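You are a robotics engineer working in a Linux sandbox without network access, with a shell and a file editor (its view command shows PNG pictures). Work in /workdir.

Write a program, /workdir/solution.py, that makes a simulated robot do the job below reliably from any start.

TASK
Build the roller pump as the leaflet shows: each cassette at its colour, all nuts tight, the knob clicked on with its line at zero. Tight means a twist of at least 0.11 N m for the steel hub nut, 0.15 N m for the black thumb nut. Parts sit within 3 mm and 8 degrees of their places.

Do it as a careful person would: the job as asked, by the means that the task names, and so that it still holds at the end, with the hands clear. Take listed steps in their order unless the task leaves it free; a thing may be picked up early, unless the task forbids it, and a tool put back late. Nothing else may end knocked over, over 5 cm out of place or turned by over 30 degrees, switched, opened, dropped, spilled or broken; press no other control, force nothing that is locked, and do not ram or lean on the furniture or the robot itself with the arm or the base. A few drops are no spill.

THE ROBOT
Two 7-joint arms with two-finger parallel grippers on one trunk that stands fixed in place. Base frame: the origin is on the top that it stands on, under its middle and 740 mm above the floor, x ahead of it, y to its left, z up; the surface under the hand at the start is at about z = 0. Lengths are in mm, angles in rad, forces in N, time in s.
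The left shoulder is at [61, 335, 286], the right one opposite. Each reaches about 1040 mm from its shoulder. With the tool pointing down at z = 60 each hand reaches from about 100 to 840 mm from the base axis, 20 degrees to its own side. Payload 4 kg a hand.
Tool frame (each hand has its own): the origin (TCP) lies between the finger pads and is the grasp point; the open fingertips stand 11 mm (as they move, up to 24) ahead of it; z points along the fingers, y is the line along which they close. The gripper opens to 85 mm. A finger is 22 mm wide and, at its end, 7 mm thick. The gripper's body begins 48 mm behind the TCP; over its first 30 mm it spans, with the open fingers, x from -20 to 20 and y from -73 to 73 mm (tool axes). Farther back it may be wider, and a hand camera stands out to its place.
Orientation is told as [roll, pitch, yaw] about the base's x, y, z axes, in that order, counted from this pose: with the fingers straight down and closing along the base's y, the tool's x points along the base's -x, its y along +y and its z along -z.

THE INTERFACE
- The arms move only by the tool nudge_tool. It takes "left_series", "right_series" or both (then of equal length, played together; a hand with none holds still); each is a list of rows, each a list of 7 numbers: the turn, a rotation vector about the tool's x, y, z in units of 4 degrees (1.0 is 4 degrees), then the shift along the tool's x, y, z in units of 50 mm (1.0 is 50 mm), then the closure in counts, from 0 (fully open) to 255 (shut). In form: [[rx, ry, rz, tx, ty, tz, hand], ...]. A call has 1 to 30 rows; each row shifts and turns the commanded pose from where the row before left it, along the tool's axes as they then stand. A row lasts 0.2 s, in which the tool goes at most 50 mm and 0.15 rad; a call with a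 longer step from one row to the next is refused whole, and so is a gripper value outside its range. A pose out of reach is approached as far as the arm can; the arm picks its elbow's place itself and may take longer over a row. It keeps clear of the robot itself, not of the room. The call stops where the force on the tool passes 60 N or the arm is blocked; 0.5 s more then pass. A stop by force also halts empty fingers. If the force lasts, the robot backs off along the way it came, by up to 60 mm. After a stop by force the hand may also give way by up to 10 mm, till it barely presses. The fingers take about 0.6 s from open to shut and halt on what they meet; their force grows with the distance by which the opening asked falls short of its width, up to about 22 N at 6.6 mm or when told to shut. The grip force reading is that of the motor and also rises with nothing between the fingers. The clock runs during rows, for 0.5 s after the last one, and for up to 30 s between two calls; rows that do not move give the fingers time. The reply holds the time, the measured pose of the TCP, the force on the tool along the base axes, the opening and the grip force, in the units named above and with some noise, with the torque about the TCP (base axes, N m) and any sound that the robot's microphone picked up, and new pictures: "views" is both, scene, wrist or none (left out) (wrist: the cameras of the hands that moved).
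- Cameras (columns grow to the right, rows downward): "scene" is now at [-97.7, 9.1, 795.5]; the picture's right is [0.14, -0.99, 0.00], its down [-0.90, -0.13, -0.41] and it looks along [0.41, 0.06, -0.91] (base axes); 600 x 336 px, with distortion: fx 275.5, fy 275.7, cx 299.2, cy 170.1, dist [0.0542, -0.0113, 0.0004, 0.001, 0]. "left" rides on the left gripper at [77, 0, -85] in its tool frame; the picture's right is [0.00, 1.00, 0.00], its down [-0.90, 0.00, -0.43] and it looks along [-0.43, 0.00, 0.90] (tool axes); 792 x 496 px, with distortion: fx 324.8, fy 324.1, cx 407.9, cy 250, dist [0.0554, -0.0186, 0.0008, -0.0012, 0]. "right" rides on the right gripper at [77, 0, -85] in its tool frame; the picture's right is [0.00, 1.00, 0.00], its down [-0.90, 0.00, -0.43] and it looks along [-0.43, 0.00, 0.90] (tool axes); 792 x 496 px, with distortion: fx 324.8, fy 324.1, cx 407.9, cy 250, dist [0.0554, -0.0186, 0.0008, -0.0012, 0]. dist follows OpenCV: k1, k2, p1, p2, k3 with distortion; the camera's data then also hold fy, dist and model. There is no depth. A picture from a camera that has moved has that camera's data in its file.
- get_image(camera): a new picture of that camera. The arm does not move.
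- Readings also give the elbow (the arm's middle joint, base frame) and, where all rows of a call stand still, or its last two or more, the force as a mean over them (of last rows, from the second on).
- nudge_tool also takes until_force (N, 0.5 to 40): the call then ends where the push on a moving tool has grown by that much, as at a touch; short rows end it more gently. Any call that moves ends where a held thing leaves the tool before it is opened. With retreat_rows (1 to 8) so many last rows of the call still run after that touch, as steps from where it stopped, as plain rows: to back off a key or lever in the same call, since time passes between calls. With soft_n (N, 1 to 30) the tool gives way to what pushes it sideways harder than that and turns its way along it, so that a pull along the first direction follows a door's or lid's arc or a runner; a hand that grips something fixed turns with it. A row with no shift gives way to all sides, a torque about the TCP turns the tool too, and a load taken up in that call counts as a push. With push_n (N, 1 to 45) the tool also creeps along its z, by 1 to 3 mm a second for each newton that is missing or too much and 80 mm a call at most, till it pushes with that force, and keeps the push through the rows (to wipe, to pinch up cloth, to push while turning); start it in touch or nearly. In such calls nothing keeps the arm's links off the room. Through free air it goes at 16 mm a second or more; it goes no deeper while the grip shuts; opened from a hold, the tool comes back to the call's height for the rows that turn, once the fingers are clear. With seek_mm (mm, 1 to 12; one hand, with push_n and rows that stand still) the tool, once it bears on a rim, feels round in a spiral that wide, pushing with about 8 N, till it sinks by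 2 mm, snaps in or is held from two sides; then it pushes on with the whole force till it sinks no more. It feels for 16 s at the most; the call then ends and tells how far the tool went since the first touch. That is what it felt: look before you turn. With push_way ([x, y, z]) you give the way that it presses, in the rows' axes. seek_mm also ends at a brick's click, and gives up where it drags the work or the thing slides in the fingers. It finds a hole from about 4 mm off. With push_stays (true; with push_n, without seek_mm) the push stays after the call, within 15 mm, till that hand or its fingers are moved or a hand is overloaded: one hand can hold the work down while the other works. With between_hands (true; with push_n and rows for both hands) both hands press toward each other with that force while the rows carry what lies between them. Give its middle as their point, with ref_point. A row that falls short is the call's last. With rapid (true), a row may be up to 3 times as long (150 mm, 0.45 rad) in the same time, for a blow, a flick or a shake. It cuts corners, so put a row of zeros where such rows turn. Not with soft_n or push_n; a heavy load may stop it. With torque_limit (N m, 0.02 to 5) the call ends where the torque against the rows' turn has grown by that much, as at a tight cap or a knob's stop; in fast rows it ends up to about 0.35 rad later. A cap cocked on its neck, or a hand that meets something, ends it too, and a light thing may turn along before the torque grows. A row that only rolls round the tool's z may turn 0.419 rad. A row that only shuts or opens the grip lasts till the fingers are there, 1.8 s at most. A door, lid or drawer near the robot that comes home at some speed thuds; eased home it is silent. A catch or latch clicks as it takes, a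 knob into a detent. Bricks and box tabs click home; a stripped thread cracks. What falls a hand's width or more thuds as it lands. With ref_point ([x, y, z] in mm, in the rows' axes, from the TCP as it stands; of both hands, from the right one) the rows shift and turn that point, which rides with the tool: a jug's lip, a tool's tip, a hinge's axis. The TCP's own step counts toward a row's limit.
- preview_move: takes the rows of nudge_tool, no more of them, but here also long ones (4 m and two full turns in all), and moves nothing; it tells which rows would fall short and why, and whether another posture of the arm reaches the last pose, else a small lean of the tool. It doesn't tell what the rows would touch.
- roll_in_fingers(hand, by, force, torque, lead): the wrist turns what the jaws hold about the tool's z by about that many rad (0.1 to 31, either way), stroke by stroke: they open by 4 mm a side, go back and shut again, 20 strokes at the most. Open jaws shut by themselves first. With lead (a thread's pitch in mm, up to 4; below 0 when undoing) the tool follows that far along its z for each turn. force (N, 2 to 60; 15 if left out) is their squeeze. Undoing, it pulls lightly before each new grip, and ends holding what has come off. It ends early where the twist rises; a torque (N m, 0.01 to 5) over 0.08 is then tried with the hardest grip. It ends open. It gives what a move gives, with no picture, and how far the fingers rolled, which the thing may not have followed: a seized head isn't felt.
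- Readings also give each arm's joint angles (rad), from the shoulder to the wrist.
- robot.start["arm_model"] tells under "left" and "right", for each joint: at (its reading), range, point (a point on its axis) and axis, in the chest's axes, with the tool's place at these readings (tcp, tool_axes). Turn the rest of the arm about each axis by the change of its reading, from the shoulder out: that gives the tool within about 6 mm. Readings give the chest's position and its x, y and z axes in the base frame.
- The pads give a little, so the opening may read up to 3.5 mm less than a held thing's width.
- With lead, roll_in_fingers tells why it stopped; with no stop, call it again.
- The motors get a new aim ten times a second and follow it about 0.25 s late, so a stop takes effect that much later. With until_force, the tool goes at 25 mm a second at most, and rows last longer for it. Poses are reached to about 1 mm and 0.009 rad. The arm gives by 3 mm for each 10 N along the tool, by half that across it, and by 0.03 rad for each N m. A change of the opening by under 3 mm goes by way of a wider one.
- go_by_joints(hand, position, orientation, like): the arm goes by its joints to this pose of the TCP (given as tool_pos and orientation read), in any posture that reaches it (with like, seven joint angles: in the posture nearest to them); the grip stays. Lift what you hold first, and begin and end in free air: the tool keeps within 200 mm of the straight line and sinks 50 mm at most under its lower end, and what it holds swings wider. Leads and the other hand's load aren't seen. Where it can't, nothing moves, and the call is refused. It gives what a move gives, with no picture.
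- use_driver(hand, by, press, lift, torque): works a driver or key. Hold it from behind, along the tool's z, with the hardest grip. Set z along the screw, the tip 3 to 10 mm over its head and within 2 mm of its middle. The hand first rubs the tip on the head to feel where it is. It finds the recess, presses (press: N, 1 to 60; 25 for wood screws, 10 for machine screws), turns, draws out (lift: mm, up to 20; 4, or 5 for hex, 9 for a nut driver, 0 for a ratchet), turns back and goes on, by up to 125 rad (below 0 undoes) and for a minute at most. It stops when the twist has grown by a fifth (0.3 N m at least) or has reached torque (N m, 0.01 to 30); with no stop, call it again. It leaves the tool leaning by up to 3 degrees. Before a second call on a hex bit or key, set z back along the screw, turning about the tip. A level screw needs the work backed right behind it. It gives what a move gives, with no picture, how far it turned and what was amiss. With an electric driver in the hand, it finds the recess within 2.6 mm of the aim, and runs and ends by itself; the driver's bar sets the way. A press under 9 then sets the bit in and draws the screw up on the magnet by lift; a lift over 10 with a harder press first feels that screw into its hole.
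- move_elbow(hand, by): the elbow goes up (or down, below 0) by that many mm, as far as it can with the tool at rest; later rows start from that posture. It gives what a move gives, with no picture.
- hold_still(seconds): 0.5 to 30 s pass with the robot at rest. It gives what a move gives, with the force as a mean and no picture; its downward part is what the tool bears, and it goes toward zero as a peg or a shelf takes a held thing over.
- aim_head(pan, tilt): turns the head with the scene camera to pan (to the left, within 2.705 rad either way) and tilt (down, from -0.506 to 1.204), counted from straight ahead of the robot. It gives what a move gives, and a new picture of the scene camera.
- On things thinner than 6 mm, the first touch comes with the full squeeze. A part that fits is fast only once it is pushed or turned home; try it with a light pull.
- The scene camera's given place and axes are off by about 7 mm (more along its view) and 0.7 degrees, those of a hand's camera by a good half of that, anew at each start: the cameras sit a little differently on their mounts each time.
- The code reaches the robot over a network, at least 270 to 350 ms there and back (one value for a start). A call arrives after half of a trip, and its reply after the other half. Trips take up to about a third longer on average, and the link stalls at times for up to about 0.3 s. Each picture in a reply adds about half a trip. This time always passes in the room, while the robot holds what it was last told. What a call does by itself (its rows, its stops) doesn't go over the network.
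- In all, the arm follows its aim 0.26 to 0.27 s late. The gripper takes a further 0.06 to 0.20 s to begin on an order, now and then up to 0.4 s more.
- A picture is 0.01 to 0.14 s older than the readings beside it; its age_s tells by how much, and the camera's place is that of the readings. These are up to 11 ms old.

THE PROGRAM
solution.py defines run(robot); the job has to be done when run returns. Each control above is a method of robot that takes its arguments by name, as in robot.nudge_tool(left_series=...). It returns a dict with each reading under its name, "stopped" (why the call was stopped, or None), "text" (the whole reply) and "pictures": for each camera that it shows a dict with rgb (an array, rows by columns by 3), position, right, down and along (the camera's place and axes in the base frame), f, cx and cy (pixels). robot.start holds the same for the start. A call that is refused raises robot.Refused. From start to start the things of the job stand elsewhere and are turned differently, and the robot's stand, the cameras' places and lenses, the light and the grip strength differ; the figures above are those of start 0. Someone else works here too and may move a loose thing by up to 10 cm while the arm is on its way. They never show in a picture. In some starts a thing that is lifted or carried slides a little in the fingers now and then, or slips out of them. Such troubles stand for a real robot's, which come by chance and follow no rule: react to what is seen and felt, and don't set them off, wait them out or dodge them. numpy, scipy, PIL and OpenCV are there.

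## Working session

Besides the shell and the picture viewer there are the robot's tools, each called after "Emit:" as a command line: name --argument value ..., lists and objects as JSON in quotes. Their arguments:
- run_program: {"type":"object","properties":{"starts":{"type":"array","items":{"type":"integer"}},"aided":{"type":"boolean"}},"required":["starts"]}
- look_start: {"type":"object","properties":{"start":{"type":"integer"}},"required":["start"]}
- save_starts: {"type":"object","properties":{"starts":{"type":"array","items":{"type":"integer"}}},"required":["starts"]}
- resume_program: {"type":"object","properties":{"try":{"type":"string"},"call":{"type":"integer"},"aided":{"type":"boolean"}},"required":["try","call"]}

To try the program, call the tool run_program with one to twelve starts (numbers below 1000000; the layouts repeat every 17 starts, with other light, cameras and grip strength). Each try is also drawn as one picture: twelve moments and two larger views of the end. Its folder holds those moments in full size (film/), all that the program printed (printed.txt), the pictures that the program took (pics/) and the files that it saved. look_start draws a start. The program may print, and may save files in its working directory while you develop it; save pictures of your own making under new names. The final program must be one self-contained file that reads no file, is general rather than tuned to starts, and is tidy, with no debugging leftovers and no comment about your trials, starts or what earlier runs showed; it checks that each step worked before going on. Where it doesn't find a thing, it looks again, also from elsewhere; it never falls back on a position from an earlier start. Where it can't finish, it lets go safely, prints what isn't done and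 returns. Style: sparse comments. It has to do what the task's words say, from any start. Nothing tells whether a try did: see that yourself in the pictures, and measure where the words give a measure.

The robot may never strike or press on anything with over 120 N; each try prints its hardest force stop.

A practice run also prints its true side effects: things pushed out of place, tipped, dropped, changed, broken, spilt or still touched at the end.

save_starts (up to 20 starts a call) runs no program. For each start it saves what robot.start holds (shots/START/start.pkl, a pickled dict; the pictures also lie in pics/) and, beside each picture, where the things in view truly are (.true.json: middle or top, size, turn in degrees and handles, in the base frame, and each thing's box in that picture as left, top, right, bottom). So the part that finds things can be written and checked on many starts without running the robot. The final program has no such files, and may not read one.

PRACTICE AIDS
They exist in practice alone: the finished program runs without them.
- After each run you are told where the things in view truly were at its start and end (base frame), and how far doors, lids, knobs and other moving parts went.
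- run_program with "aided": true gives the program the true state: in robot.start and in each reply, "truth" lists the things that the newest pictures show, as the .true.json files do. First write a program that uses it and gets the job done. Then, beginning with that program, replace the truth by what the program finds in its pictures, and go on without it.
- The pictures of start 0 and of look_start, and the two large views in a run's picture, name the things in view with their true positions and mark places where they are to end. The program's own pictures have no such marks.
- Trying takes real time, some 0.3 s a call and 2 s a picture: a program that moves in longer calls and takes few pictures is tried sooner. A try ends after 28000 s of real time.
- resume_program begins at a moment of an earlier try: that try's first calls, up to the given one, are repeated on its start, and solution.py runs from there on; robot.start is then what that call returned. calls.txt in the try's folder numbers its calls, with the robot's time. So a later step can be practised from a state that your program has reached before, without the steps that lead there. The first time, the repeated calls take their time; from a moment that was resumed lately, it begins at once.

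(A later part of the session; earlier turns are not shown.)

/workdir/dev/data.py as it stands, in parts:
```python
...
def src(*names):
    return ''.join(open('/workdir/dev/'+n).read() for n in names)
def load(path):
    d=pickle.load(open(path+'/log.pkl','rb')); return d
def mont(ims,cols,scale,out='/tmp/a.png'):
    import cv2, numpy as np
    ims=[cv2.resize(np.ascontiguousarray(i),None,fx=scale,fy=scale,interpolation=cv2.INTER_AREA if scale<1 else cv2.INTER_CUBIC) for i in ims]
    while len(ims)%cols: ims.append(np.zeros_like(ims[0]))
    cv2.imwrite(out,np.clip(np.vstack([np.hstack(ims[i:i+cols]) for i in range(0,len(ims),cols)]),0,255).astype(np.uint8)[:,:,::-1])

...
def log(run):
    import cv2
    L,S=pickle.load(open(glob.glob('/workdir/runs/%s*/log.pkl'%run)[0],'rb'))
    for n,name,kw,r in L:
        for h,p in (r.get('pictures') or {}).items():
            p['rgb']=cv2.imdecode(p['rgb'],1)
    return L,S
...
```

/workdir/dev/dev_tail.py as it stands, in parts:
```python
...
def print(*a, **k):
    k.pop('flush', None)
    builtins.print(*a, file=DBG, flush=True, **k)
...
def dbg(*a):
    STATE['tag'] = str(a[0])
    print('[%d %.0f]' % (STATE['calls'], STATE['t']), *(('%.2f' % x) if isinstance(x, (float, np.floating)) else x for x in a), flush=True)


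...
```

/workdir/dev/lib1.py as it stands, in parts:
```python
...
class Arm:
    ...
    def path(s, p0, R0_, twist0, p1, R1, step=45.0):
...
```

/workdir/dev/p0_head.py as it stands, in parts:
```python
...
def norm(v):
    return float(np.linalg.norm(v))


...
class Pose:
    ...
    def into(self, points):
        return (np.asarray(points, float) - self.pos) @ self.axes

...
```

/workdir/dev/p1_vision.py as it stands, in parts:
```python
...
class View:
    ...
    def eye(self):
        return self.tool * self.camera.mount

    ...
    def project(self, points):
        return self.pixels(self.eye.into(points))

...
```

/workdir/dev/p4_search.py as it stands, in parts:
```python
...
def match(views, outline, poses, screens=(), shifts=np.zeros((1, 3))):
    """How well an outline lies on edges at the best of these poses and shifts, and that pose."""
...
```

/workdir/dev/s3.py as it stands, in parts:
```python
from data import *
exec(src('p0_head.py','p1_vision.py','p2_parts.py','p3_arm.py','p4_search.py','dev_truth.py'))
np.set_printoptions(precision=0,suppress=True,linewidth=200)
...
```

Emit:
run_program --starts '[0,1,2,4,6,7,8,9,10,12,13,14]' --aided true

```text
start 0: the program ran to its end; ended at 560 s after 278 calls; force stops 0; side effects: rp cassette r was dropped, not set down; rp rotor was dropped, not set down; picture: runs/011_start0/film.png
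truly, at the start (base frame, mm): pump rotor middle [334.0, 426.0, 16.0], turned -30.0 degrees; pump roller middle [223.0, 76.0, 9.0], turned -108.0 degrees; pump roller middle [132.0, 201.0, 9.0], turned -133.0 degrees; pump roller middle [329.0, 203.0, 9.0], turned 66.0 degrees; pump roller middle [285.0, 273.0, 9.0], turned -23.0 degrees; rotor plate middle [485.0, 399.0, 7.0], turned 79.0 degrees; blue hose cassette middle [162.0, -47.0, 18.0], turned 67.0 degrees; orange hose cassette middle [81.0, -200.0, 18.0], turned 23.0 degrees; pump guard middle [325.0, -185.0, 16.0], turned -72.0 degrees; steel hub nut middle [390.0, 249.0, 7.0], turned 104.0 degrees; black thumb nut middle [347.0, -297.0, 7.0], turned -173.0 degrees; black thumb nut middle [439.0, -360.0, 7.0], turned -42.0 degrees; speed knob middle [507.0, 288.0, 9.0], turned -46.0 degrees; pump drive middle [323.0, 0.0, 54.0], turned -90.0 degrees; leaflet middle [566.0, -59.0, 133.0], turned -94.0 degrees; guard rest middle [325.0, -185.0, 7.0], turned -72.0 degrees
truly, at the end (base frame, mm): pump rotor middle [331.0, 299.0, 16.0], turned -43.0 degrees; pump roller middle [252.0, 143.0, 9.0], turned -83.0 degrees; pump roller middle [132.0, 201.0, 9.0], turned -133.0 degrees; pump roller middle [329.0, 203.0, 9.0], turned 29.0 degrees; pump roller middle [285.0, 273.0, 9.0], turned -23.0 degrees; rotor plate middle [519.0, 364.0, 7.0], turned 66.0 degrees; blue hose cassette middle [202.0, 65.0, 29.0], turned -28.0 degrees; orange hose cassette middle [124.0, -263.0, 18.0], turned 12.0 degrees; pump guard middle [326.0, -152.0, 13.0], turned -68.0 degrees; steel hub nut middle [384.0, 224.0, 7.0], turned -130.0 degrees; black thumb nut middle [444.0, -225.0, 7.0], turned 34.0 degrees; black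 thumb nut middle [429.0, -79.0, 7.0], turned -161.0 degrees; speed knob middle [400.0, 96.0, 13.0], turned -26.0 degrees; pump drive middle [323.0, 0.0, 54.0], turned -90.0 degrees; guard rest middle [325.0, -184.0, 7.0], turned -72.0 degrees; leaflet middle [566.0, -59.0, 133.0], turned -94.0 degrees

start 1: the program ran to its end; ended at 572 s after 268 calls; force stops 0; side effects: rp rotor was dropped, not set down; rp cassette l was dropped, not set down; picture: runs/011_start1/film.png
truly, at the start (base frame, mm): pump rotor middle [153.0, 150.0, 16.0], turned -70.0 degrees; pump roller middle [339.0, 161.0, 9.0], turned 99.0 degrees; pump roller middle [367.0, 197.0, 9.0], turned -90.0 degrees; rotor plate middle [259.0, 88.0, 7.0], turned 123.0 degrees; blue hose cassette middle [199.0, -208.0, 18.0], turned 160.0 degrees; orange hose cassette middle [-10.0, -206.0, 18.0], turned -35.0 degrees; pump guard middle [301.0, -234.0, 16.0], turned -83.0 degrees; steel hub nut middle [345.0, 73.0, 7.0], turned -25.0 degrees; black thumb nut middle [226.0, -330.0, 7.0], turned 168.0 degrees; black thumb nut middle [384.0, -436.0, 7.0], turned -100.0 degrees; speed knob middle [393.0, 336.0, 9.0], turned -11.0 degrees; leaflet middle [535.0, -101.0, 133.0], turned -103.0 degrees; pump drive middle [273.0, -50.0, 54.0], turned -90.0 degrees; guard rest middle [301.0, -234.0, 7.0], turned -83.0 degrees
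truly, at the end (base frame, mm): pump rotor middle [159.0, 132.0, 16.0], turned -54.0 degrees; pump roller middle [167.0, 65.0, 9.0], turned 126.0 degrees; pump roller middle [89.0, 234.0, 9.0], turned -67.0 degrees; pump roller middle [339.0, 161.0, 9.0], turned 99.0 degrees; pump roller middle [279.0, 136.0, 7.0], turned 144.0 degrees; rotor plate middle [261.0, 21.0, 67.0], turned 39.0 degrees; blue hose cassette middle [285.0, -266.0, 22.0], turned 140.0 degrees; orange hose cassette middle [37.0, -229.0, 29.0], turned 170.0 degrees; pump guard middle [334.0, -221.0, 13.0], turned -37.0 degrees; steel hub nut middle [448.0, 16.0, 7.0], turned -171.0 degrees; black thumb nut middle [226.0, -330.0, 7.0], turned 168.0 degrees; black thumb nut middle [375.0, -286.0, 10.0], turned -117.0 degrees; speed knob middle [339.0, 267.0, 9.0], turned -172.0 degrees; pump drive middle [273.0, -50.0, 54.0], turned -90.0 degrees; guard rest middle [305.0, -236.0, 7.0], turned -79.0 degrees; leaflet middle [535.0, -101.0, 133.0], turned -103.0 degrees

start 2: the program ran to its end; ended at 487 s after 232 calls; force stops 0; side effects: none; picture: runs/011_start2/film.png
truly, at the start (base frame, mm): pump rotor middle [409.0, 125.0, 16.0], turned 89.0 degrees; pump roller middle [356.0, 9.0, 9.0], turned 78.0 degrees; pump roller middle [340.0, 82.0, 9.0], turned -146.0 degrees; pump roller middle [216.0, 79.0, 9.0], turned -40.0 degrees; pump roller middle [384.0, 47.0, 9.0], turned -45.0 degrees; rotor plate middle [254.0, -351.0, 7.0], turned -171.0 degrees; blue hose cassette middle [159.0, -313.0, 18.0], turned 1.0 degrees; pump guard middle [382.0, -367.0, 16.0], turned -94.0 degrees; steel hub nut middle [376.0, -59.0, 7.0], turned 43.0 degrees; black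 thumb nut middle [285.0, -464.0, 7.0], turned -19.0 degrees; black thumb nut middle [353.0, -515.0, 7.0], turned -114.0 degrees; speed knob middle [483.0, 127.0, 9.0], turned -88.0 degrees; leaflet middle [573.0, -330.0, 133.0], turned -76.0 degrees; pump drive middle [323.0, -200.0, 54.0], turned -90.0 degrees; guard rest middle [382.0, -367.0, 7.0], turned -94.0 degrees
truly, at the end (base frame, mm): pump rotor middle [380.0, 17.0, 22.0], turned -111.0 degrees; pump roller middle [345.0, -1.0, 9.0], turned 29.0 degrees; pump roller middle [340.0, 82.0, 9.0], turned -146.0 degrees; pump roller middle [216.0, 79.0, 9.0], turned -40.0 degrees; pump roller middle [376.0, -15.0, 9.0], turned -173.0 degrees; rotor plate middle [254.0, -351.0, 7.0], turned -171.0 degrees; blue hose cassette middle [159.0, -313.0, 18.0], turned 1.0 degrees; orange hose cassette middle [161.0, -459.0, 18.0], turned 62.0 degrees; pump guard middle [381.0, -367.0, 16.0], turned -101.0 degrees; steel hub nut middle [386.0, 64.0, 7.0], turned 132.0 degrees; black thumb nut middle [321.0, -379.0, 7.0], turned -46.0 degrees; black thumb nut middle [422.0, -354.0, 12.0], turned -12.0 degrees; speed knob middle [421.0, -94.0, 9.0], turned -79.0 degrees; pump drive middle [323.0, -200.0, 54.0], turned -90.0 degrees

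start 4: the program ran to its end; ended at 409 s after 188 calls; force stops 0; side effects: none; picture: runs/011_start4/film.png
truly, at the start (base frame, mm): pump rotor middle [392.0, 178.0, 16.0], turned 116.0 degrees; pump roller middle [307.0, 83.0, 9.0], turned 121.0 degrees; pump roller middle [129.0, 172.0, 9.0], turned -19.0 degrees; pump roller middle [318.0, 4.0, 9.0], turned 40.0 degrees; rotor plate middle [128.0, -104.0, 7.0], turned 115.0 degrees; blue hose cassette middle [105.0, -220.0, 18.0], turned -70.0 degrees; orange hose cassette middle [188.0, -351.0, 18.0], turned 78.0 degrees; pump guard middle [341.0, -343.0, 16.0], turned -99.0 degrees; steel hub nut middle [232.0, 4.0, 7.0], turned -96.0 degrees; black thumb nut middle [219.0, -426.0, 7.0], turned -65.0 degrees; black thumb nut middle [488.0, -382.0, 7.0], turned -120.0 degrees; speed knob middle [328.0, 264.0, 9.0], turned 11.0 degrees; leaflet middle [536.0, -110.0, 133.0], turned -101.0 degrees; pump drive middle [273.0, -150.0, 54.0], turned -90.0 degrees; guard rest middle [341.0, -343.0, 7.0], turned -99.0 degrees
truly, at the end (base frame, mm): pump rotor middle [346.0, 53.0, 16.0], turned 114.0 degrees; pump roller middle [307.0, 84.0, 9.0], turned 131.0 degrees; pump roller middle [129.0, 172.0, 9.0], turned -19.0 degrees; pump roller middle [207.0, 82.0, 9.0], turned -114.0 degrees; pump roller middle [318.0, 4.0, 9.0], turned 40.0 degrees; rotor plate middle [220.0, -128.0, 67.0], turned 122.0 degrees; blue hose cassette middle [105.0, -220.0, 18.0], turned -70.0 degrees; orange hose cassette middle [188.0, -351.0, 18.0], turned 78.0 degrees; pump guard middle [341.0, -345.0, 16.0], turned -99.0 degrees; steel hub nut middle [202.0, 63.0, 12.0], turned 83.0 degrees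; black thumb nut middle [219.0, -426.0, 7.0], turned -65.0 degrees; black thumb nut middle [520.0, -371.0, 10.0], turned -133.0 degrees; speed knob middle [317.0, 153.0, 13.0], turned 19.0 degrees; pump drive middle [273.0, -150.0, 54.0], turned -90.0 degrees; leaflet middle [536.0, -110.0, 133.0], turned -101.0 degrees; guard rest middle [341.0, -343.0, 7.0], turned -99.0 degrees

start 6: the program ran to its end; ended at 544 s after 257 calls; force stops 0; side effects: none; picture: runs/011_start6/film.png
truly, at the start (base frame, mm): pump rotor middle [300.0, 285.0, 16.0], turned -77.0 degrees; pump roller middle [103.0, -128.0, 9.0], turned 139.0 degrees; pump roller middle [121.0, 128.0, 9.0], turned 72.0 degrees; pump roller middle [319.0, 60.0, 9.0], turned -11.0 degrees; pump roller middle [264.0, 73.0, 9.0], turned -42.0 degrees; rotor plate middle [191.0, 0.0, 7.0], turned -137.0 degrees; blue hose cassette middle [174.0, -332.0, 18.0], turned -120.0 degrees; orange hose cassette middle [-7.0, -449.0, 18.0], turned 27.0 degrees; pump guard middle [315.0, -323.0, 16.0], turned -71.0 degrees; steel hub nut middle [402.0, 117.0, 7.0], turned 15.0 degrees; black thumb nut middle [239.0, -511.0, 7.0], turned 41.0 degrees; black thumb nut middle [293.0, -453.0, 7.0], turned 0.0 degrees; speed knob middle [430.0, 212.0, 9.0], turned 178.0 degrees; leaflet middle [505.0, -212.0, 133.0], turned -92.0 degrees; pump drive middle [273.0, -150.0, 54.0], turned -90.0 degrees; guard rest middle [315.0, -323.0, 7.0], turned -71.0 degrees
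truly, at the end (base frame, mm): pump rotor middle [309.0, 193.0, 26.0], turned -80.0 degrees; pump roller middle [168.0, -131.0, 7.0], turned 105.0 degrees; pump roller middle [121.0, 128.0, 9.0], turned 72.0 degrees; pump roller middle [319.0, 60.0, 9.0], turned -11.0 degrees; pump roller middle [264.0, 73.0, 9.0], turned -42.0 degrees; rotor plate middle [250.0, -71.0, 67.0], turned -128.0 degrees; blue hose cassette middle [174.0, -332.0, 18.0], turned -120.0 degrees; orange hose cassette middle [-7.0, -449.0, 18.0], turned 27.0 degrees; pump guard middle [325.0, -318.0, 16.0], turned -74.0 degrees; steel hub nut middle [389.0, 110.0, 7.0], turned -68.0 degrees; black thumb nut middle [374.0, -426.0, 7.0], turned -172.0 degrees; black thumb nut middle [123.0, -704.0, 7.0], turned -21.0 degrees; speed knob middle [317.0, -83.0, 69.0], turned -140.0 degrees; pump drive middle [273.0, -150.0, 54.0], turned -90.0 degrees; leaflet middle [505.0, -212.0, 133.0], turned -92.0 degrees; guard rest middle [315.0, -323.0, 7.0], turned -71.0 degrees

start 7: the program ran to its end; ended at 484 s after 227 calls; force stops 0; side effects: rp cassette l was dropped, not set down; rp rotor was dropped, not set down; picture: runs/011_start7/film.png
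truly, at the start (base frame, mm): pump rotor middle [132.0, 158.0, 16.0], turned -25.0 degrees; pump roller middle [106.0, 249.0, 9.0], turned -46.0 degrees; pump roller middle [273.0, 230.0, 9.0], turned 14.0 degrees; pump roller middle [274.0, 155.0, 9.0], turned 99.0 degrees; rotor plate middle [386.0, 319.0, 7.0], turned 21.0 degrees; blue hose cassette middle [267.0, -207.0, 18.0], turned 22.0 degrees; orange hose cassette middle [92.0, -210.0, 18.0], turned -24.0 degrees; pump guard middle [405.0, -212.0, 16.0], turned -93.0 degrees; steel hub nut middle [265.0, 115.0, 7.0], turned 119.0 degrees; black thumb nut middle [296.0, -304.0, 7.0], turned 94.0 degrees; black thumb nut middle [486.0, -271.0, 7.0], turned 121.0 degrees; speed knob middle [317.0, 353.0, 9.0], turned 94.0 degrees; pump drive middle [323.0, 0.0, 54.0], turned -90.0 degrees; leaflet middle [547.0, 103.0, 133.0], turned -91.0 degrees; guard rest middle [405.0, -212.0, 7.0], turned -93.0 degrees
truly, at the end (base frame, mm): pump rotor middle [134.0, 156.0, 16.0], turned -25.0 degrees; pump roller middle [238.0, 65.0, 9.0], turned -111.0 degrees; pump roller middle [106.0, 249.0, 9.0], turned -46.0 degrees; pump roller middle [273.0, 230.0, 9.0], turned 14.0 degrees; pump roller middle [274.0, 155.0, 9.0], turned 99.0 degrees; rotor plate middle [449.0, 376.0, 7.0], turned 30.0 degrees; blue hose cassette middle [332.0, -163.0, 18.0], turned 68.0 degrees; orange hose cassette middle [92.0, -210.0, 18.0], turned -24.0 degrees; pump guard middle [406.0, -206.0, 16.0], turned -93.0 degrees; steel hub nut middle [275.0, 71.0, 73.0], turned 104.0 degrees; black thumb nut middle [325.0, -200.0, 7.0], turned 140.0 degrees; black thumb nut middle [393.0, -93.0, 7.0], turned 174.0 degrees; speed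 knob middle [291.0, 348.0, 9.0], turned 75.0 degrees; pump drive middle [323.0, 0.0, 54.0], turned -90.0 degrees; leaflet middle [547.0, 103.0, 133.0], turned -91.0 degrees; guard rest middle [405.0, -212.0, 7.0], turned -93.0 degrees

start 8: the program ran to its end; ended at 453 s after 213 calls; force stops 0; side effects: none; picture: runs/011_start8/film.png
truly, at the start (base frame, mm): pump rotor middle [130.0, -54.0, 16.0], turned 62.0 degrees; pump roller middle [124.0, 262.0, 9.0], turned 15.0 degrees; pump roller middle [286.0, 183.0, 9.0], turned -120.0 degrees; rotor plate middle [382.0, 277.0, 7.0], turned 119.0 degrees; blue hose cassette middle [205.0, -203.0, 18.0], turned 83.0 degrees; orange hose cassette middle [85.0, -213.0, 18.0], turned 72.0 degrees; pump guard middle [312.0, -240.0, 16.0], turned -85.0 degrees; steel hub nut middle [221.0, 135.0, 7.0], turned 154.0 degrees; black thumb nut middle [247.0, -319.0, 7.0], turned -20.0 degrees; black thumb nut middle [340.0, -380.0, 7.0], turned 175.0 degrees; speed knob middle [306.0, 237.0, 9.0], turned 178.0 degrees; leaflet middle [520.0, -77.0, 133.0], turned -73.0 degrees; pump drive middle [273.0, -50.0, 54.0], turned -90.0 degrees; guard rest middle [312.0, -240.0, 7.0], turned -85.0 degrees
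truly, at the end (base frame, mm): pump rotor middle [129.0, -54.0, 16.0], turned 51.0 degrees; pump roller middle [177.0, 58.0, 9.0], turned 160.0 degrees; pump roller middle [124.0, 262.0, 9.0], turned 15.0 degrees; pump roller middle [264.0, 79.0, 9.0], turned -117.0 degrees; pump roller middle [286.0, 183.0, 9.0], turned -120.0 degrees; rotor plate middle [368.0, 247.0, 7.0], turned 170.0 degrees; blue hose cassette middle [215.0, -188.0, 18.0], turned 87.0 degrees; orange hose cassette middle [85.0, -213.0, 18.0], turned 72.0 degrees; pump guard middle [311.0, -241.0, 16.0], turned -84.0 degrees; steel hub nut middle [257.0, 25.0, 67.0], turned 154.0 degrees; black thumb nut middle [96.0, -323.0, 7.0], turned -154.0 degrees; black thumb nut middle [246.0, -361.0, 7.0], turned -177.0 degrees; speed knob middle [293.0, 112.0, 9.0], turned 175.0 degrees; pump drive middle [273.0, -50.0, 54.0], turned -90.0 degrees; guard rest middle [312.0, -240.0, 7.0], turned -85.0 degrees; leaflet middle [520.0, -77.0, 133.0], turned -73.0 degrees

start 9: the program ran to its end; ended at 466 s after 213 calls; force stops 0; side effects: none; picture: runs/011_start9/film.png
truly, at the start (base frame, mm): pump rotor middle [298.0, -20.0, 16.0], turned -31.0 degrees; pump roller middle [233.0, -32.0, 9.0], turned -10.0 degrees; pump roller middle [183.0, 117.0, 9.0], turned -163.0 degrees; pump roller middle [281.0, 96.0, 9.0], turned 139.0 degrees; pump roller middle [278.0, 175.0, 9.0], turned 62.0 degrees; rotor plate middle [133.0, 3.0, 7.0], turned 83.0 degrees; blue hose cassette middle [275.0, -377.0, 18.0], turned 136.0 degrees; pump guard middle [374.0, -403.0, 16.0], turned -93.0 degrees; steel hub nut middle [380.0, 46.0, 7.0], turned -106.0 degrees; black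 thumb nut middle [321.0, -529.0, 7.0], turned -145.0 degrees; black thumb nut middle [474.0, -485.0, 7.0], turned 153.0 degrees; speed knob middle [433.0, 168.0, 9.0], turned -108.0 degrees; leaflet middle [564.0, -190.0, 133.0], turned -77.0 degrees; pump drive middle [323.0, -200.0, 54.0], turned -90.0 degrees; guard rest middle [374.0, -403.0, 7.0], turned -93.0 degrees
truly, at the end (base frame, mm): pump rotor middle [309.0, -67.0, 16.0], turned -11.0 degrees; pump roller middle [225.0, -20.0, 9.0], turned -7.0 degrees; pump roller middle [205.0, 70.0, 9.0], turned -170.0 degrees; pump roller middle [279.0, 96.0, 9.0], turned 140.0 degrees; pump roller middle [278.0, 175.0, 9.0], turned 62.0 degrees; rotor plate middle [212.0, -56.0, 7.0], turned 71.0 degrees; blue hose cassette middle [275.0, -377.0, 18.0], turned 136.0 degrees; orange hose cassette middle [132.0, -470.0, 18.0], turned 139.0 degrees; pump guard middle [354.0, -369.0, 11.0], turned -107.0 degrees; steel hub nut middle [316.0, 68.0, 7.0], turned 89.0 degrees; black thumb nut middle [301.0, -559.0, 7.0], turned 87.0 degrees; black thumb nut middle [491.0, -381.0, 7.0], turned -173.0 degrees; speed knob middle [278.0, 129.0, 13.0], turned -58.0 degrees; pump drive middle [323.0, -200.0, 54.0], turned -90.0 degrees; leaflet middle [564.0, -190.0, 133.0], turned -77.0 degrees

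start 10: the program ran to its end; ended at 479 s after 221 calls; force stops 0; side effects: none; picture: runs/011_start10/film.png
truly, at the start (base frame, mm): pump rotor middle [376.0, 248.0, 16.0], turned 108.0 degrees; pump roller middle [252.0, -31.0, 9.0], turned 38.0 degrees; pump roller middle [272.0, -78.0, 9.0], turned 99.0 degrees; pump roller middle [301.0, 24.0, 9.0], turned 179.0 degrees; rotor plate middle [150.0, 14.0, 7.0], turned -164.0 degrees; blue hose cassette middle [127.0, -217.0, 18.0], turned 63.0 degrees; orange hose cassette middle [179.0, -370.0, 18.0], turned -42.0 degrees; pump guard middle [293.0, -393.0, 16.0], turned -72.0 degrees; steel hub nut middle [366.0, -41.0, 7.0], turned 76.0 degrees; black thumb nut middle [224.0, -561.0, 7.0], turned -77.0 degrees; black thumb nut middle [410.0, -581.0, 7.0], turned 5.0 degrees; speed knob middle [568.0, 133.0, 9.0], turned 69.0 degrees; leaflet middle [593.0, -167.0, 133.0], turned -98.0 degrees; pump drive middle [323.0, -200.0, 54.0], turned -90.0 degrees; guard rest middle [293.0, -393.0, 7.0], turned -72.0 degrees
truly, at the end (base frame, mm): pump rotor middle [370.0, 216.0, 16.0], turned 111.0 degrees; pump roller middle [245.0, -29.0, 9.0], turned 42.0 degrees; pump roller middle [89.0, 25.0, 9.0], turned -133.0 degrees; pump roller middle [311.0, -80.0, 9.0], turned 160.0 degrees; pump roller middle [269.0, -15.0, 7.0], turned 79.0 degrees; rotor plate middle [181.0, -43.0, 7.0], turned -58.0 degrees; blue hose cassette middle [127.0, -217.0, 18.0], turned 63.0 degrees; orange hose cassette middle [179.0, -370.0, 18.0], turned -42.0 degrees; pump guard middle [293.0, -393.0, 16.0], turned -72.0 degrees; steel hub nut middle [449.0, -58.0, 7.0], turned 8.0 degrees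; black thumb nut middle [224.0, -561.0, 7.0], turned -77.0 degrees; black thumb nut middle [358.0, -430.0, 7.0], turned 157.0 degrees; speed knob middle [458.0, -17.0, 13.0], turned 37.0 degrees; pump drive middle [323.0, -200.0, 54.0], turned -90.0 degrees; guard rest middle [293.0, -393.0, 7.0], turned -72.0 degrees

start 12: the program ran to its end; ended at 483 s after 217 calls; force stops 0; side effects: none; picture: runs/011_start12/film.png
truly, at the start (base frame, mm): pump rotor middle [526.0, 220.0, 16.0], turned -154.0 degrees; pump roller middle [336.0, 87.0, 9.0], turned -130.0 degrees; pump roller middle [320.0, 256.0, 9.0], turned -1.0 degrees; pump roller middle [299.0, 84.0, 9.0], turned -117.0 degrees; pump roller middle [306.0, 135.0, 9.0], turned -123.0 degrees; rotor plate middle [85.0, 173.0, 7.0], turned 60.0 degrees; blue hose cassette middle [171.0, -311.0, 18.0], turned -84.0 degrees; pump guard middle [336.0, -284.0, 16.0], turned -70.0 degrees; steel hub nut middle [422.0, 100.0, 7.0], turned 1.0 degrees; black thumb nut middle [385.0, -414.0, 7.0], turned -98.0 degrees; black thumb nut middle [368.0, -473.0, 7.0], turned -156.0 degrees; speed knob middle [289.0, 303.0, 9.0], turned -174.0 degrees; leaflet middle [602.0, -78.0, 133.0], turned -100.0 degrees; pump drive middle [323.0, -100.0, 54.0], turned -90.0 degrees; guard rest middle [336.0, -284.0, 7.0], turned -70.0 degrees
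truly, at the end (base frame, mm): pump rotor middle [456.0, 101.0, 16.0], turned -168.0 degrees; pump roller middle [336.0, 87.0, 9.0], turned -130.0 degrees; pump roller middle [320.0, 256.0, 9.0], turned -1.0 degrees; pump roller middle [299.0, 84.0, 9.0], turned -117.0 degrees; pump roller middle [327.0, 50.0, 7.0], turned -134.0 degrees; rotor plate middle [288.0, -39.0, 67.0], turned 71.0 degrees; blue hose cassette middle [171.0, -311.0, 18.0], turned -84.0 degrees; orange hose cassette middle [189.0, -477.0, 18.0], turned -22.0 degrees; pump guard middle [347.0, -250.0, 12.0], turned -58.0 degrees; steel hub nut middle [355.0, 10.0, 7.0], turned -65.0 degrees; black thumb nut middle [472.0, -315.0, 7.0], turned -154.0 degrees; black thumb nut middle [311.0, -453.0, 13.0], turned 17.0 degrees; speed knob middle [291.0, 306.0, 13.0], turned -167.0 degrees; pump drive middle [323.0, -100.0, 54.0], turned -90.0 degrees; guard rest middle [336.0, -284.0, 7.0], turned -70.0 degrees

start 13: the program ran to its end; ended at 422 s after 198 calls; force stops 0; side effects: none; picture: runs/011_start13/film.png
truly, at the start (base frame, mm): pump rotor middle [274.0, 153.0, 16.0], turned 178.0 degrees; pump roller middle [150.0, 239.0, 9.0], turned -166.0 degrees; pump roller middle [244.0, 238.0, 9.0], turned -41.0 degrees; pump roller middle [198.0, 169.0, 9.0], turned -127.0 degrees; pump roller middle [129.0, 313.0, 9.0], turned 30.0 degrees; rotor plate middle [68.0, 115.0, 7.0], turned 58.0 degrees; blue hose cassette middle [53.0, -178.0, 18.0], turned 12.0 degrees; orange hose cassette middle [167.0, -215.0, 18.0], turned -98.0 degrees; pump guard middle [301.0, -240.0, 16.0], turned -88.0 degrees; steel hub nut middle [339.0, 250.0, 7.0], turned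 -112.0 degrees; black thumb nut middle [146.0, -332.0, 7.0], turned -111.0 degrees; black thumb nut middle [235.0, -318.0, 7.0], turned 172.0 degrees; speed knob middle [277.0, 290.0, 9.0], turned -151.0 degrees; leaflet middle [454.0, -39.0, 133.0], turned -92.0 degrees; pump drive middle [223.0, 0.0, 54.0], turned -90.0 degrees; guard rest middle [301.0, -240.0, 7.0], turned -88.0 degrees
truly, at the end (base frame, mm): pump rotor middle [264.0, 137.0, 16.0], turned -159.0 degrees; pump roller middle [150.0, 239.0, 9.0], turned -166.0 degrees; pump roller middle [240.0, 100.0, 9.0], turned -10.0 degrees; pump roller middle [197.0, 169.0, 9.0], turned -126.0 degrees; pump roller middle [129.0, 313.0, 9.0], turned 30.0 degrees; rotor plate middle [117.0, 60.0, 7.0], turned 75.0 degrees; blue hose cassette middle [101.0, -157.0, 18.0], turned 23.0 degrees; orange hose cassette middle [167.0, -215.0, 18.0], turned -98.0 degrees; pump guard middle [253.0, -223.0, 10.0], turned -85.0 degrees; steel hub nut middle [216.0, 175.0, 7.0], turned -72.0 degrees; black thumb nut middle [146.0, -332.0, 7.0], turned -111.0 degrees; black thumb nut middle [209.0, -331.0, 7.0], turned 127.0 degrees; speed knob middle [153.0, 195.0, 9.0], turned 33.0 degrees; pump drive middle [223.0, 0.0, 54.0], turned -90.0 degrees; leaflet middle [454.0, -39.0, 133.0], turned -92.0 degrees; guard rest middle [301.0, -240.0, 7.0], turned -88.0 degrees

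start 14: the program ran to its end; ended at 585 s after 280 calls; force stops 0; side effects: rp cassette l was dropped, not set down; rp rotor was dropped, not set down; picture: runs/011_start14/film.png
truly, at the start (base frame, mm): pump rotor middle [126.0, 189.0, 16.0], turned 23.0 degrees; pump roller middle [366.0, 150.0, 9.0], turned -30.0 degrees; rotor plate middle [370.0, 69.0, 7.0], turned -31.0 degrees; blue hose cassette middle [271.0, -251.0, 18.0], turned 86.0 degrees; orange hose cassette middle [170.0, -387.0, 18.0], turned 99.0 degrees; pump guard middle [375.0, -281.0, 16.0], turned -80.0 degrees; steel hub nut middle [478.0, 202.0, 7.0], turned 129.0 degrees; black thumb nut middle [398.0, -394.0, 7.0], turned -145.0 degrees; black thumb nut middle [470.0, -394.0, 7.0], turned 6.0 degrees; speed knob middle [360.0, 231.0, 9.0], turned 119.0 degrees; leaflet middle [550.0, -141.0, 133.0], turned -89.0 degrees; pump drive middle [323.0, -100.0, 54.0], turned -90.0 degrees; guard rest middle [375.0, -281.0, 7.0], turned -80.0 degrees
truly, at the end (base frame, mm): pump rotor middle [212.0, 93.0, 16.0], turned 20.0 degrees; pump roller middle [242.0, 39.0, 9.0], turned 18.0 degrees; pump roller middle [278.0, 53.0, 9.0], turned -60.0 degrees; pump roller middle [240.0, 59.0, 9.0], turned -112.0 degrees; pump roller middle [366.0, 150.0, 9.0], turned -30.0 degrees; rotor plate middle [340.0, 40.0, 7.0], turned 27.0 degrees; blue hose cassette middle [211.0, -249.0, 18.0], turned 89.0 degrees; orange hose cassette middle [170.0, -387.0, 18.0], turned 99.0 degrees; pump guard middle [294.0, -293.0, 3.0], turned -72.0 degrees; steel hub nut middle [519.0, 72.0, 10.0], turned 83.0 degrees; black thumb nut middle [458.0, -449.0, 7.0], turned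 -143.0 degrees; black thumb nut middle [405.0, -370.0, 10.0], turned 138.0 degrees; speed knob middle [346.0, 90.0, 9.0], turned 126.0 degrees; pump drive middle [323.0, -100.0, 54.0], turned -90.0 degrees; guard rest middle [375.0, -281.0, 7.0], turned -80.0 degrees; leaflet middle [550.0, -141.0, 133.0], turned -89.0 degrees
```

```bash
cd /workdir/runs; grep -h DROP 011_*/dbg.txt | python -c "
import sys,re,collections
import numpy as np
R=collections.defaultdict(list)
for l in sys.stdin:
    m=re.match(r'.*DROP (.*) from \[(.*?)\] at \[(.*?)\] (.*)',l)
    at=np.array(m[3].split(),float); t=eval(m[4])
    R[m[1]].append('lost' if t is None else '%d/z%d/d%d'%(t['tilt'],t['centre'][2],np.linalg.norm(at[:2]-t['centre'][:2])))
for k,v in R.items(): print(k,len(v),' '.join(v))
"; grep -h "trouble\|Trouble" 011_*/dbg.txt | cut -c1-150 | sed 's/^\[[0-9 ]*\]//' | sort | uniq -c
```

```text
plate 20 0/z7/d61 0/z7/d56 0/z7/d32 0/z7/d102 0/z67/d45 180/z7/d128 0/z7/d12 0/z67/d50 0/z7/d64 0/z7/d2 0/z7/d36 0/z7/d36 0/z7/d37 180/z7/d105 0/z67/d39 0/z7/d22 0/z7/d2 0/z67/d23 180/z7/d35 180/z7/d101
hub nut 17 0/z7/d49 180/z7/d12 0/z7/d53 180/z7/d122 180/z7/d84 180/z7/d113 180/z7/d99 0/z7/d73 168/z10/d92 0/z7/d60 180/z7/d224 90/z12/d197 180/z7/d22 90/z73/d42 0/z67/d49 0/z7/d0 180/z7/d178
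knob 27 0/z9/d41 90/z13/d44 0/z9/d32 0/z9/d39 180/z9/d43 0/z9/d24 90/z13/d57 90/z13/d39 0/z9/d5 180/z9/d122 0/z9/d37 0/z9/d32 0/z9/d22 0/z9/d150 0/z9/d31 0/z9/d33 0/z9/d47 90/z13/d43 0/z9/d31 0/z9/d27 0/z69/d42 0/z9/d0 0/z9/d39 0/z9/d2 0/z9/d34 0/z9/d4 90/z13/d171
thumb nut 21 180/z7/d182 0/z7/d102 42/z10/d32 0/z7/d49 180/z7/d131 180/z7/d107 90/z13/d69 180/z7/d80 0/z7/d75 0/z7/d0 0/z7/d38 90/z12/d99 180/z7/d98 42/z10/d34 180/z7/d158 180/z7/d360 180/z7/d32 0/z7/d4 0/z7/d32 180/z7/d93 180/z7/d36
rotor 18 0/z16/d38 0/z16/d33 0/z16/d52 0/z16/d31 0/z16/d35 0/z16/d4 0/z16/d39 0/z16/d25 0/z16/d56 0/z16/d28 116/z22/d25 0/z16/d33 0/z16/d2 101/z26/d42 0/z16/d33 0/z16/d32 0/z16/d31 0/z16/d11
blue cassette 8 90/z29/d111 174/z22/d167 0/z18/d57 0/z18/d107 0/z18/d44 0/z18/d63 180/z18/d114 0/z18/d60
orange cassette 1 0/z18/d115
guard 9 14/z13/d28 22/z12/d29 16/z10/d42 0/z16/d1 0/z16/d0 0/z16/d54 0/z16/d27 0/z16/d32 20/z11/d67
roller 11 0/z9/d98 90/z7/d105 0/z9/d83 90/z7/d18 0/z9/d32 0/z9/d36 0/z9/d0 90/z7/d29 0/z9/d26 0/z9/d54 0/z9/d50
      7  trouble the left hand fell short of its aim
      1  trouble the left hand was stopped: stopped in row 5 (left hand): the held thing left the tool; the commanded pose is now the measured one
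      1  trouble the plate is not where it was
      1  trouble the right hand fell short of its aim
      1  trouble the right hand was stopped: stopped in row 5 (right hand): the held thing left the tool; the commanded pose is now the measured one
      1  trouble the roller is not where it was
      1  trouble the rotor is not where it was
      2  trouble the thumb nut is not where it was
```

```bash
cd /workdir/dev; cat > s4.py <<'E'
from data import *
exec(src('p0_head.py','p1_vision.py','p2_parts.py','p3_arm.py','p4_search.py','dev_truth.py'))
np.set_printoptions(precision=0,suppress=True,linewidth=200)
import glob,os,pickle,re
# collect cases: (start, kind, truth, [(call,hand,reply)], cams, snapshot)
cases=[]
for d in sorted(glob.glob('/workdir/runs/011_*')):
    L,S=pickle.load(open(d+'/log.pkl','rb')); P={n:(h,r) for n,name,kw,r in L for h in (r.get('pictures') or {})}
    cur=None
    for l in open(d+'/dbg.txt'):
        m=re.match(r'\[(\d+) \d+\] DROP (.*) from \[(.*?)\] at \[(.*?)\] (.*)',l)
        if m:
            cur=dict(start=os.path.basename(d)[9:],kind=m[2],truth=eval(m[5]),views=[P[int(m[1])]],snap=S[0][1]); cases.append(cur)
        m=re.match(r'\[(\d+) \d+\] odd view',l)
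        if m: cur['views'].append(P[int(m[1])])
pickle.dump(cases,open('cases.pkl','wb'))
print(len(cases))
E
python s4.py
cat >> data.py <<'E'

def case_views(c,G):
    import cv2, numpy as np
    out=[]
    for h,r in c['views']:
        e,bi,_=c['snap']['cams'][h=='right']
        cam=G['Camera'](); cam.mount=G['Pose'](*e); cam.biases=list(bi)*8; cam.bias=G['turn'](np.mean(bi,0))
        r={**r,'pictures':{h:{**r['pictures'][h],'rgb':cv2.imdecode(r['pictures'][h]['rgb'],1)}}}
        out.append(G['View'](r,h,cam))
    return out
def crop(v,pt,half_mm,size=192,im=None):
    import cv2, numpy as np
    pt=np.array(pt,float); u=v.project(pt[None])[0]; s=size/(2*half_mm*v.lens[0,0]/v.eye.into(pt)[2])
    M=np.array([[s,0,size/2-s*u[0]],[0,s,size/2-s*u[1]]])
    return cv2.warpAffine(v.rgb if im is None else im,M,(size,size),flags=cv2.INTER_CUBIC),M
E
cat > s5.py <<'E'
from data import *
exec(src('p0_head.py','p1_vision.py','p2_parts.py','p3_arm.py','p4_search.py','dev_truth.py'))
cases=pickle.load(open('cases.pkl','rb'))
ims=[]
for i,c in enumerate(cases):
    if c['kind'] in sys.argv[2:] and len(c['views'])>1:
        vs=case_views(c,globals())
        for v in vs[-2:]:
            im,_=crop(v,c['truth']['centre'],float(sys.argv[1]))
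            cv2.putText(im,'%d t%d z%d'%(i,c['truth']['tilt'],c['truth']['centre'][2]),(2,14),0,0.5,(255,255,0),1); ims.append(im)
mont(ims[:48],8,1)
E
python s5.py 22 "hub nut" "thumb nut"
```

```text
132
```

View /tmp/a.png

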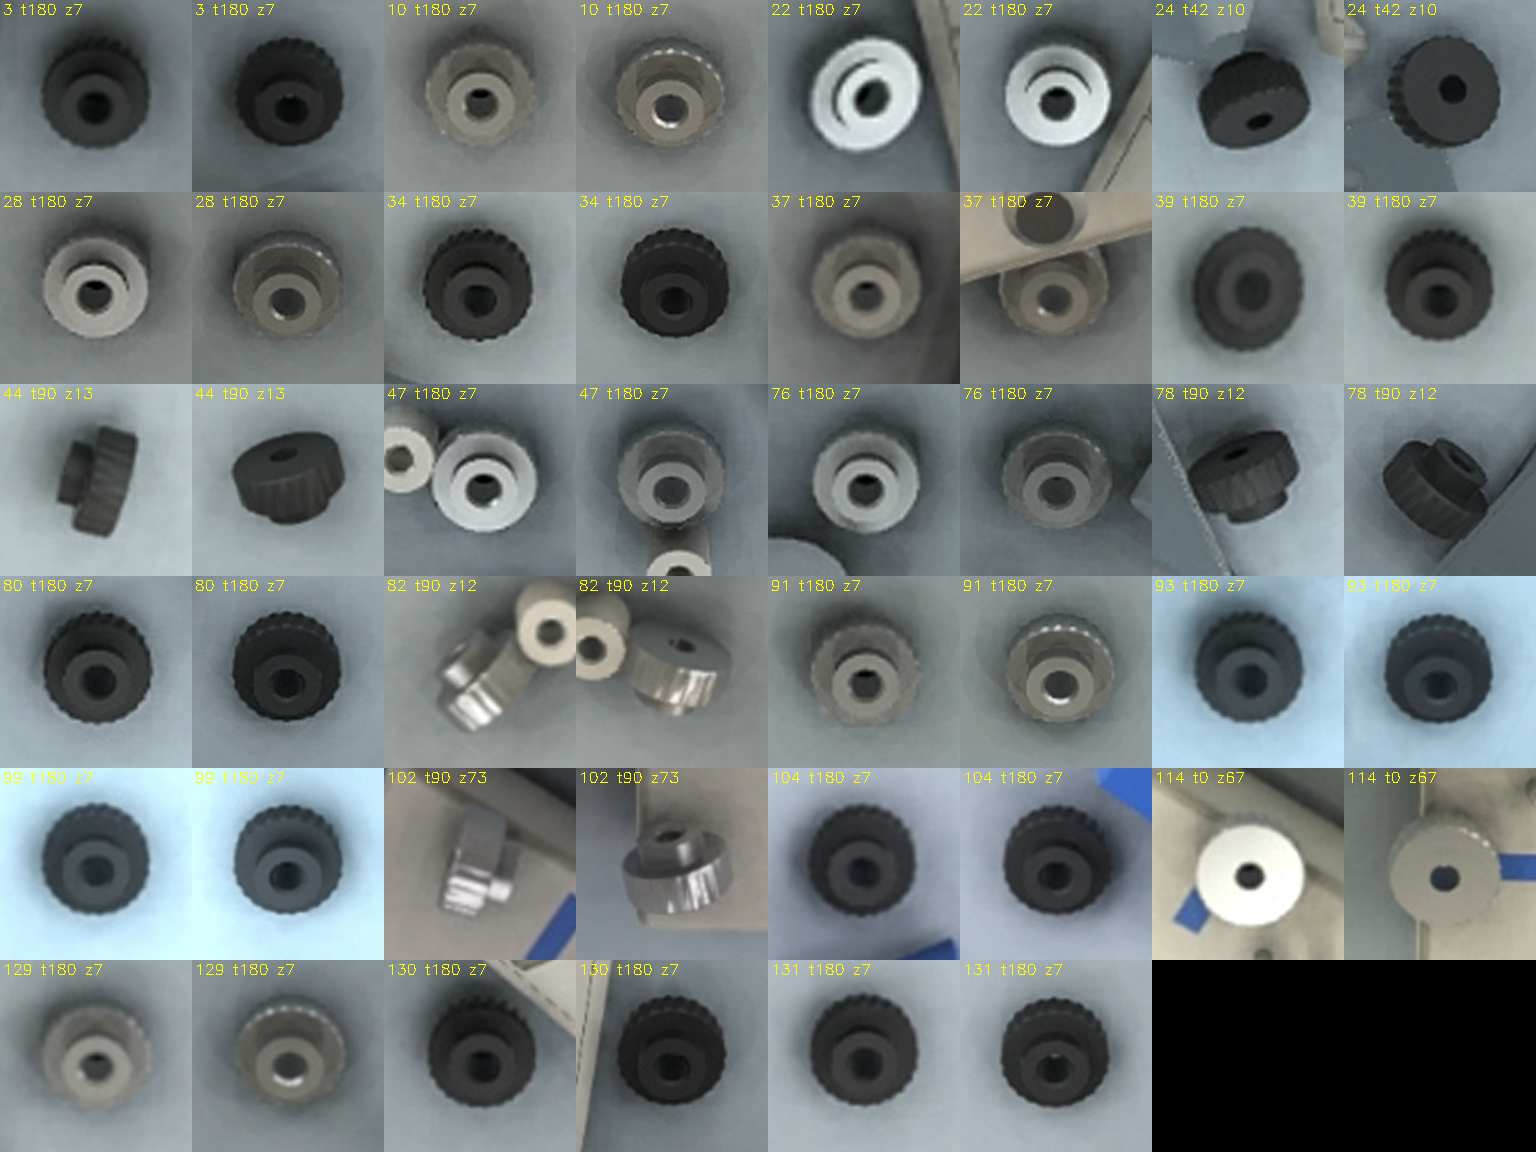

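```bash
cd /workdir/dev; cat > s5.py <<'E'
from data import *
exec(src('p0_head.py','p1_vision.py','p2_parts.py','p3_arm.py','p4_search.py','dev_truth.py'))
cases=pickle.load(open('cases.pkl','rb'))
ims=[]
H={'knob':22,'roller':18,'plate':40,'rotor':42,'blue cassette':55,'guard':85}
for k in H:
  seen={}
  for i,c in enumerate(cases):
    if c['kind']==k and len(c['views'])>1:
        key=(c['truth']['tilt']//8,c['truth']['centre'][2]>50); seen[key]=seen.get(key,0)+1
        if seen[key]>2 or (key[0]==0 and seen[key]>1): continue
        vs=case_views(c,globals())
        for v in vs[-2:]:
            im,_=crop(v,c['truth']['centre'],H[k])
            cv2.putText(im,'%d t%d z%d'%(i,c['truth']['tilt'],c['truth']['centre'][2]),(2,14),0,0.5,(255,255,0),1); ims.append(im)
print(len(ims))
mont(ims[:48],8,1)
E
python s5.py
```

```text
38
```

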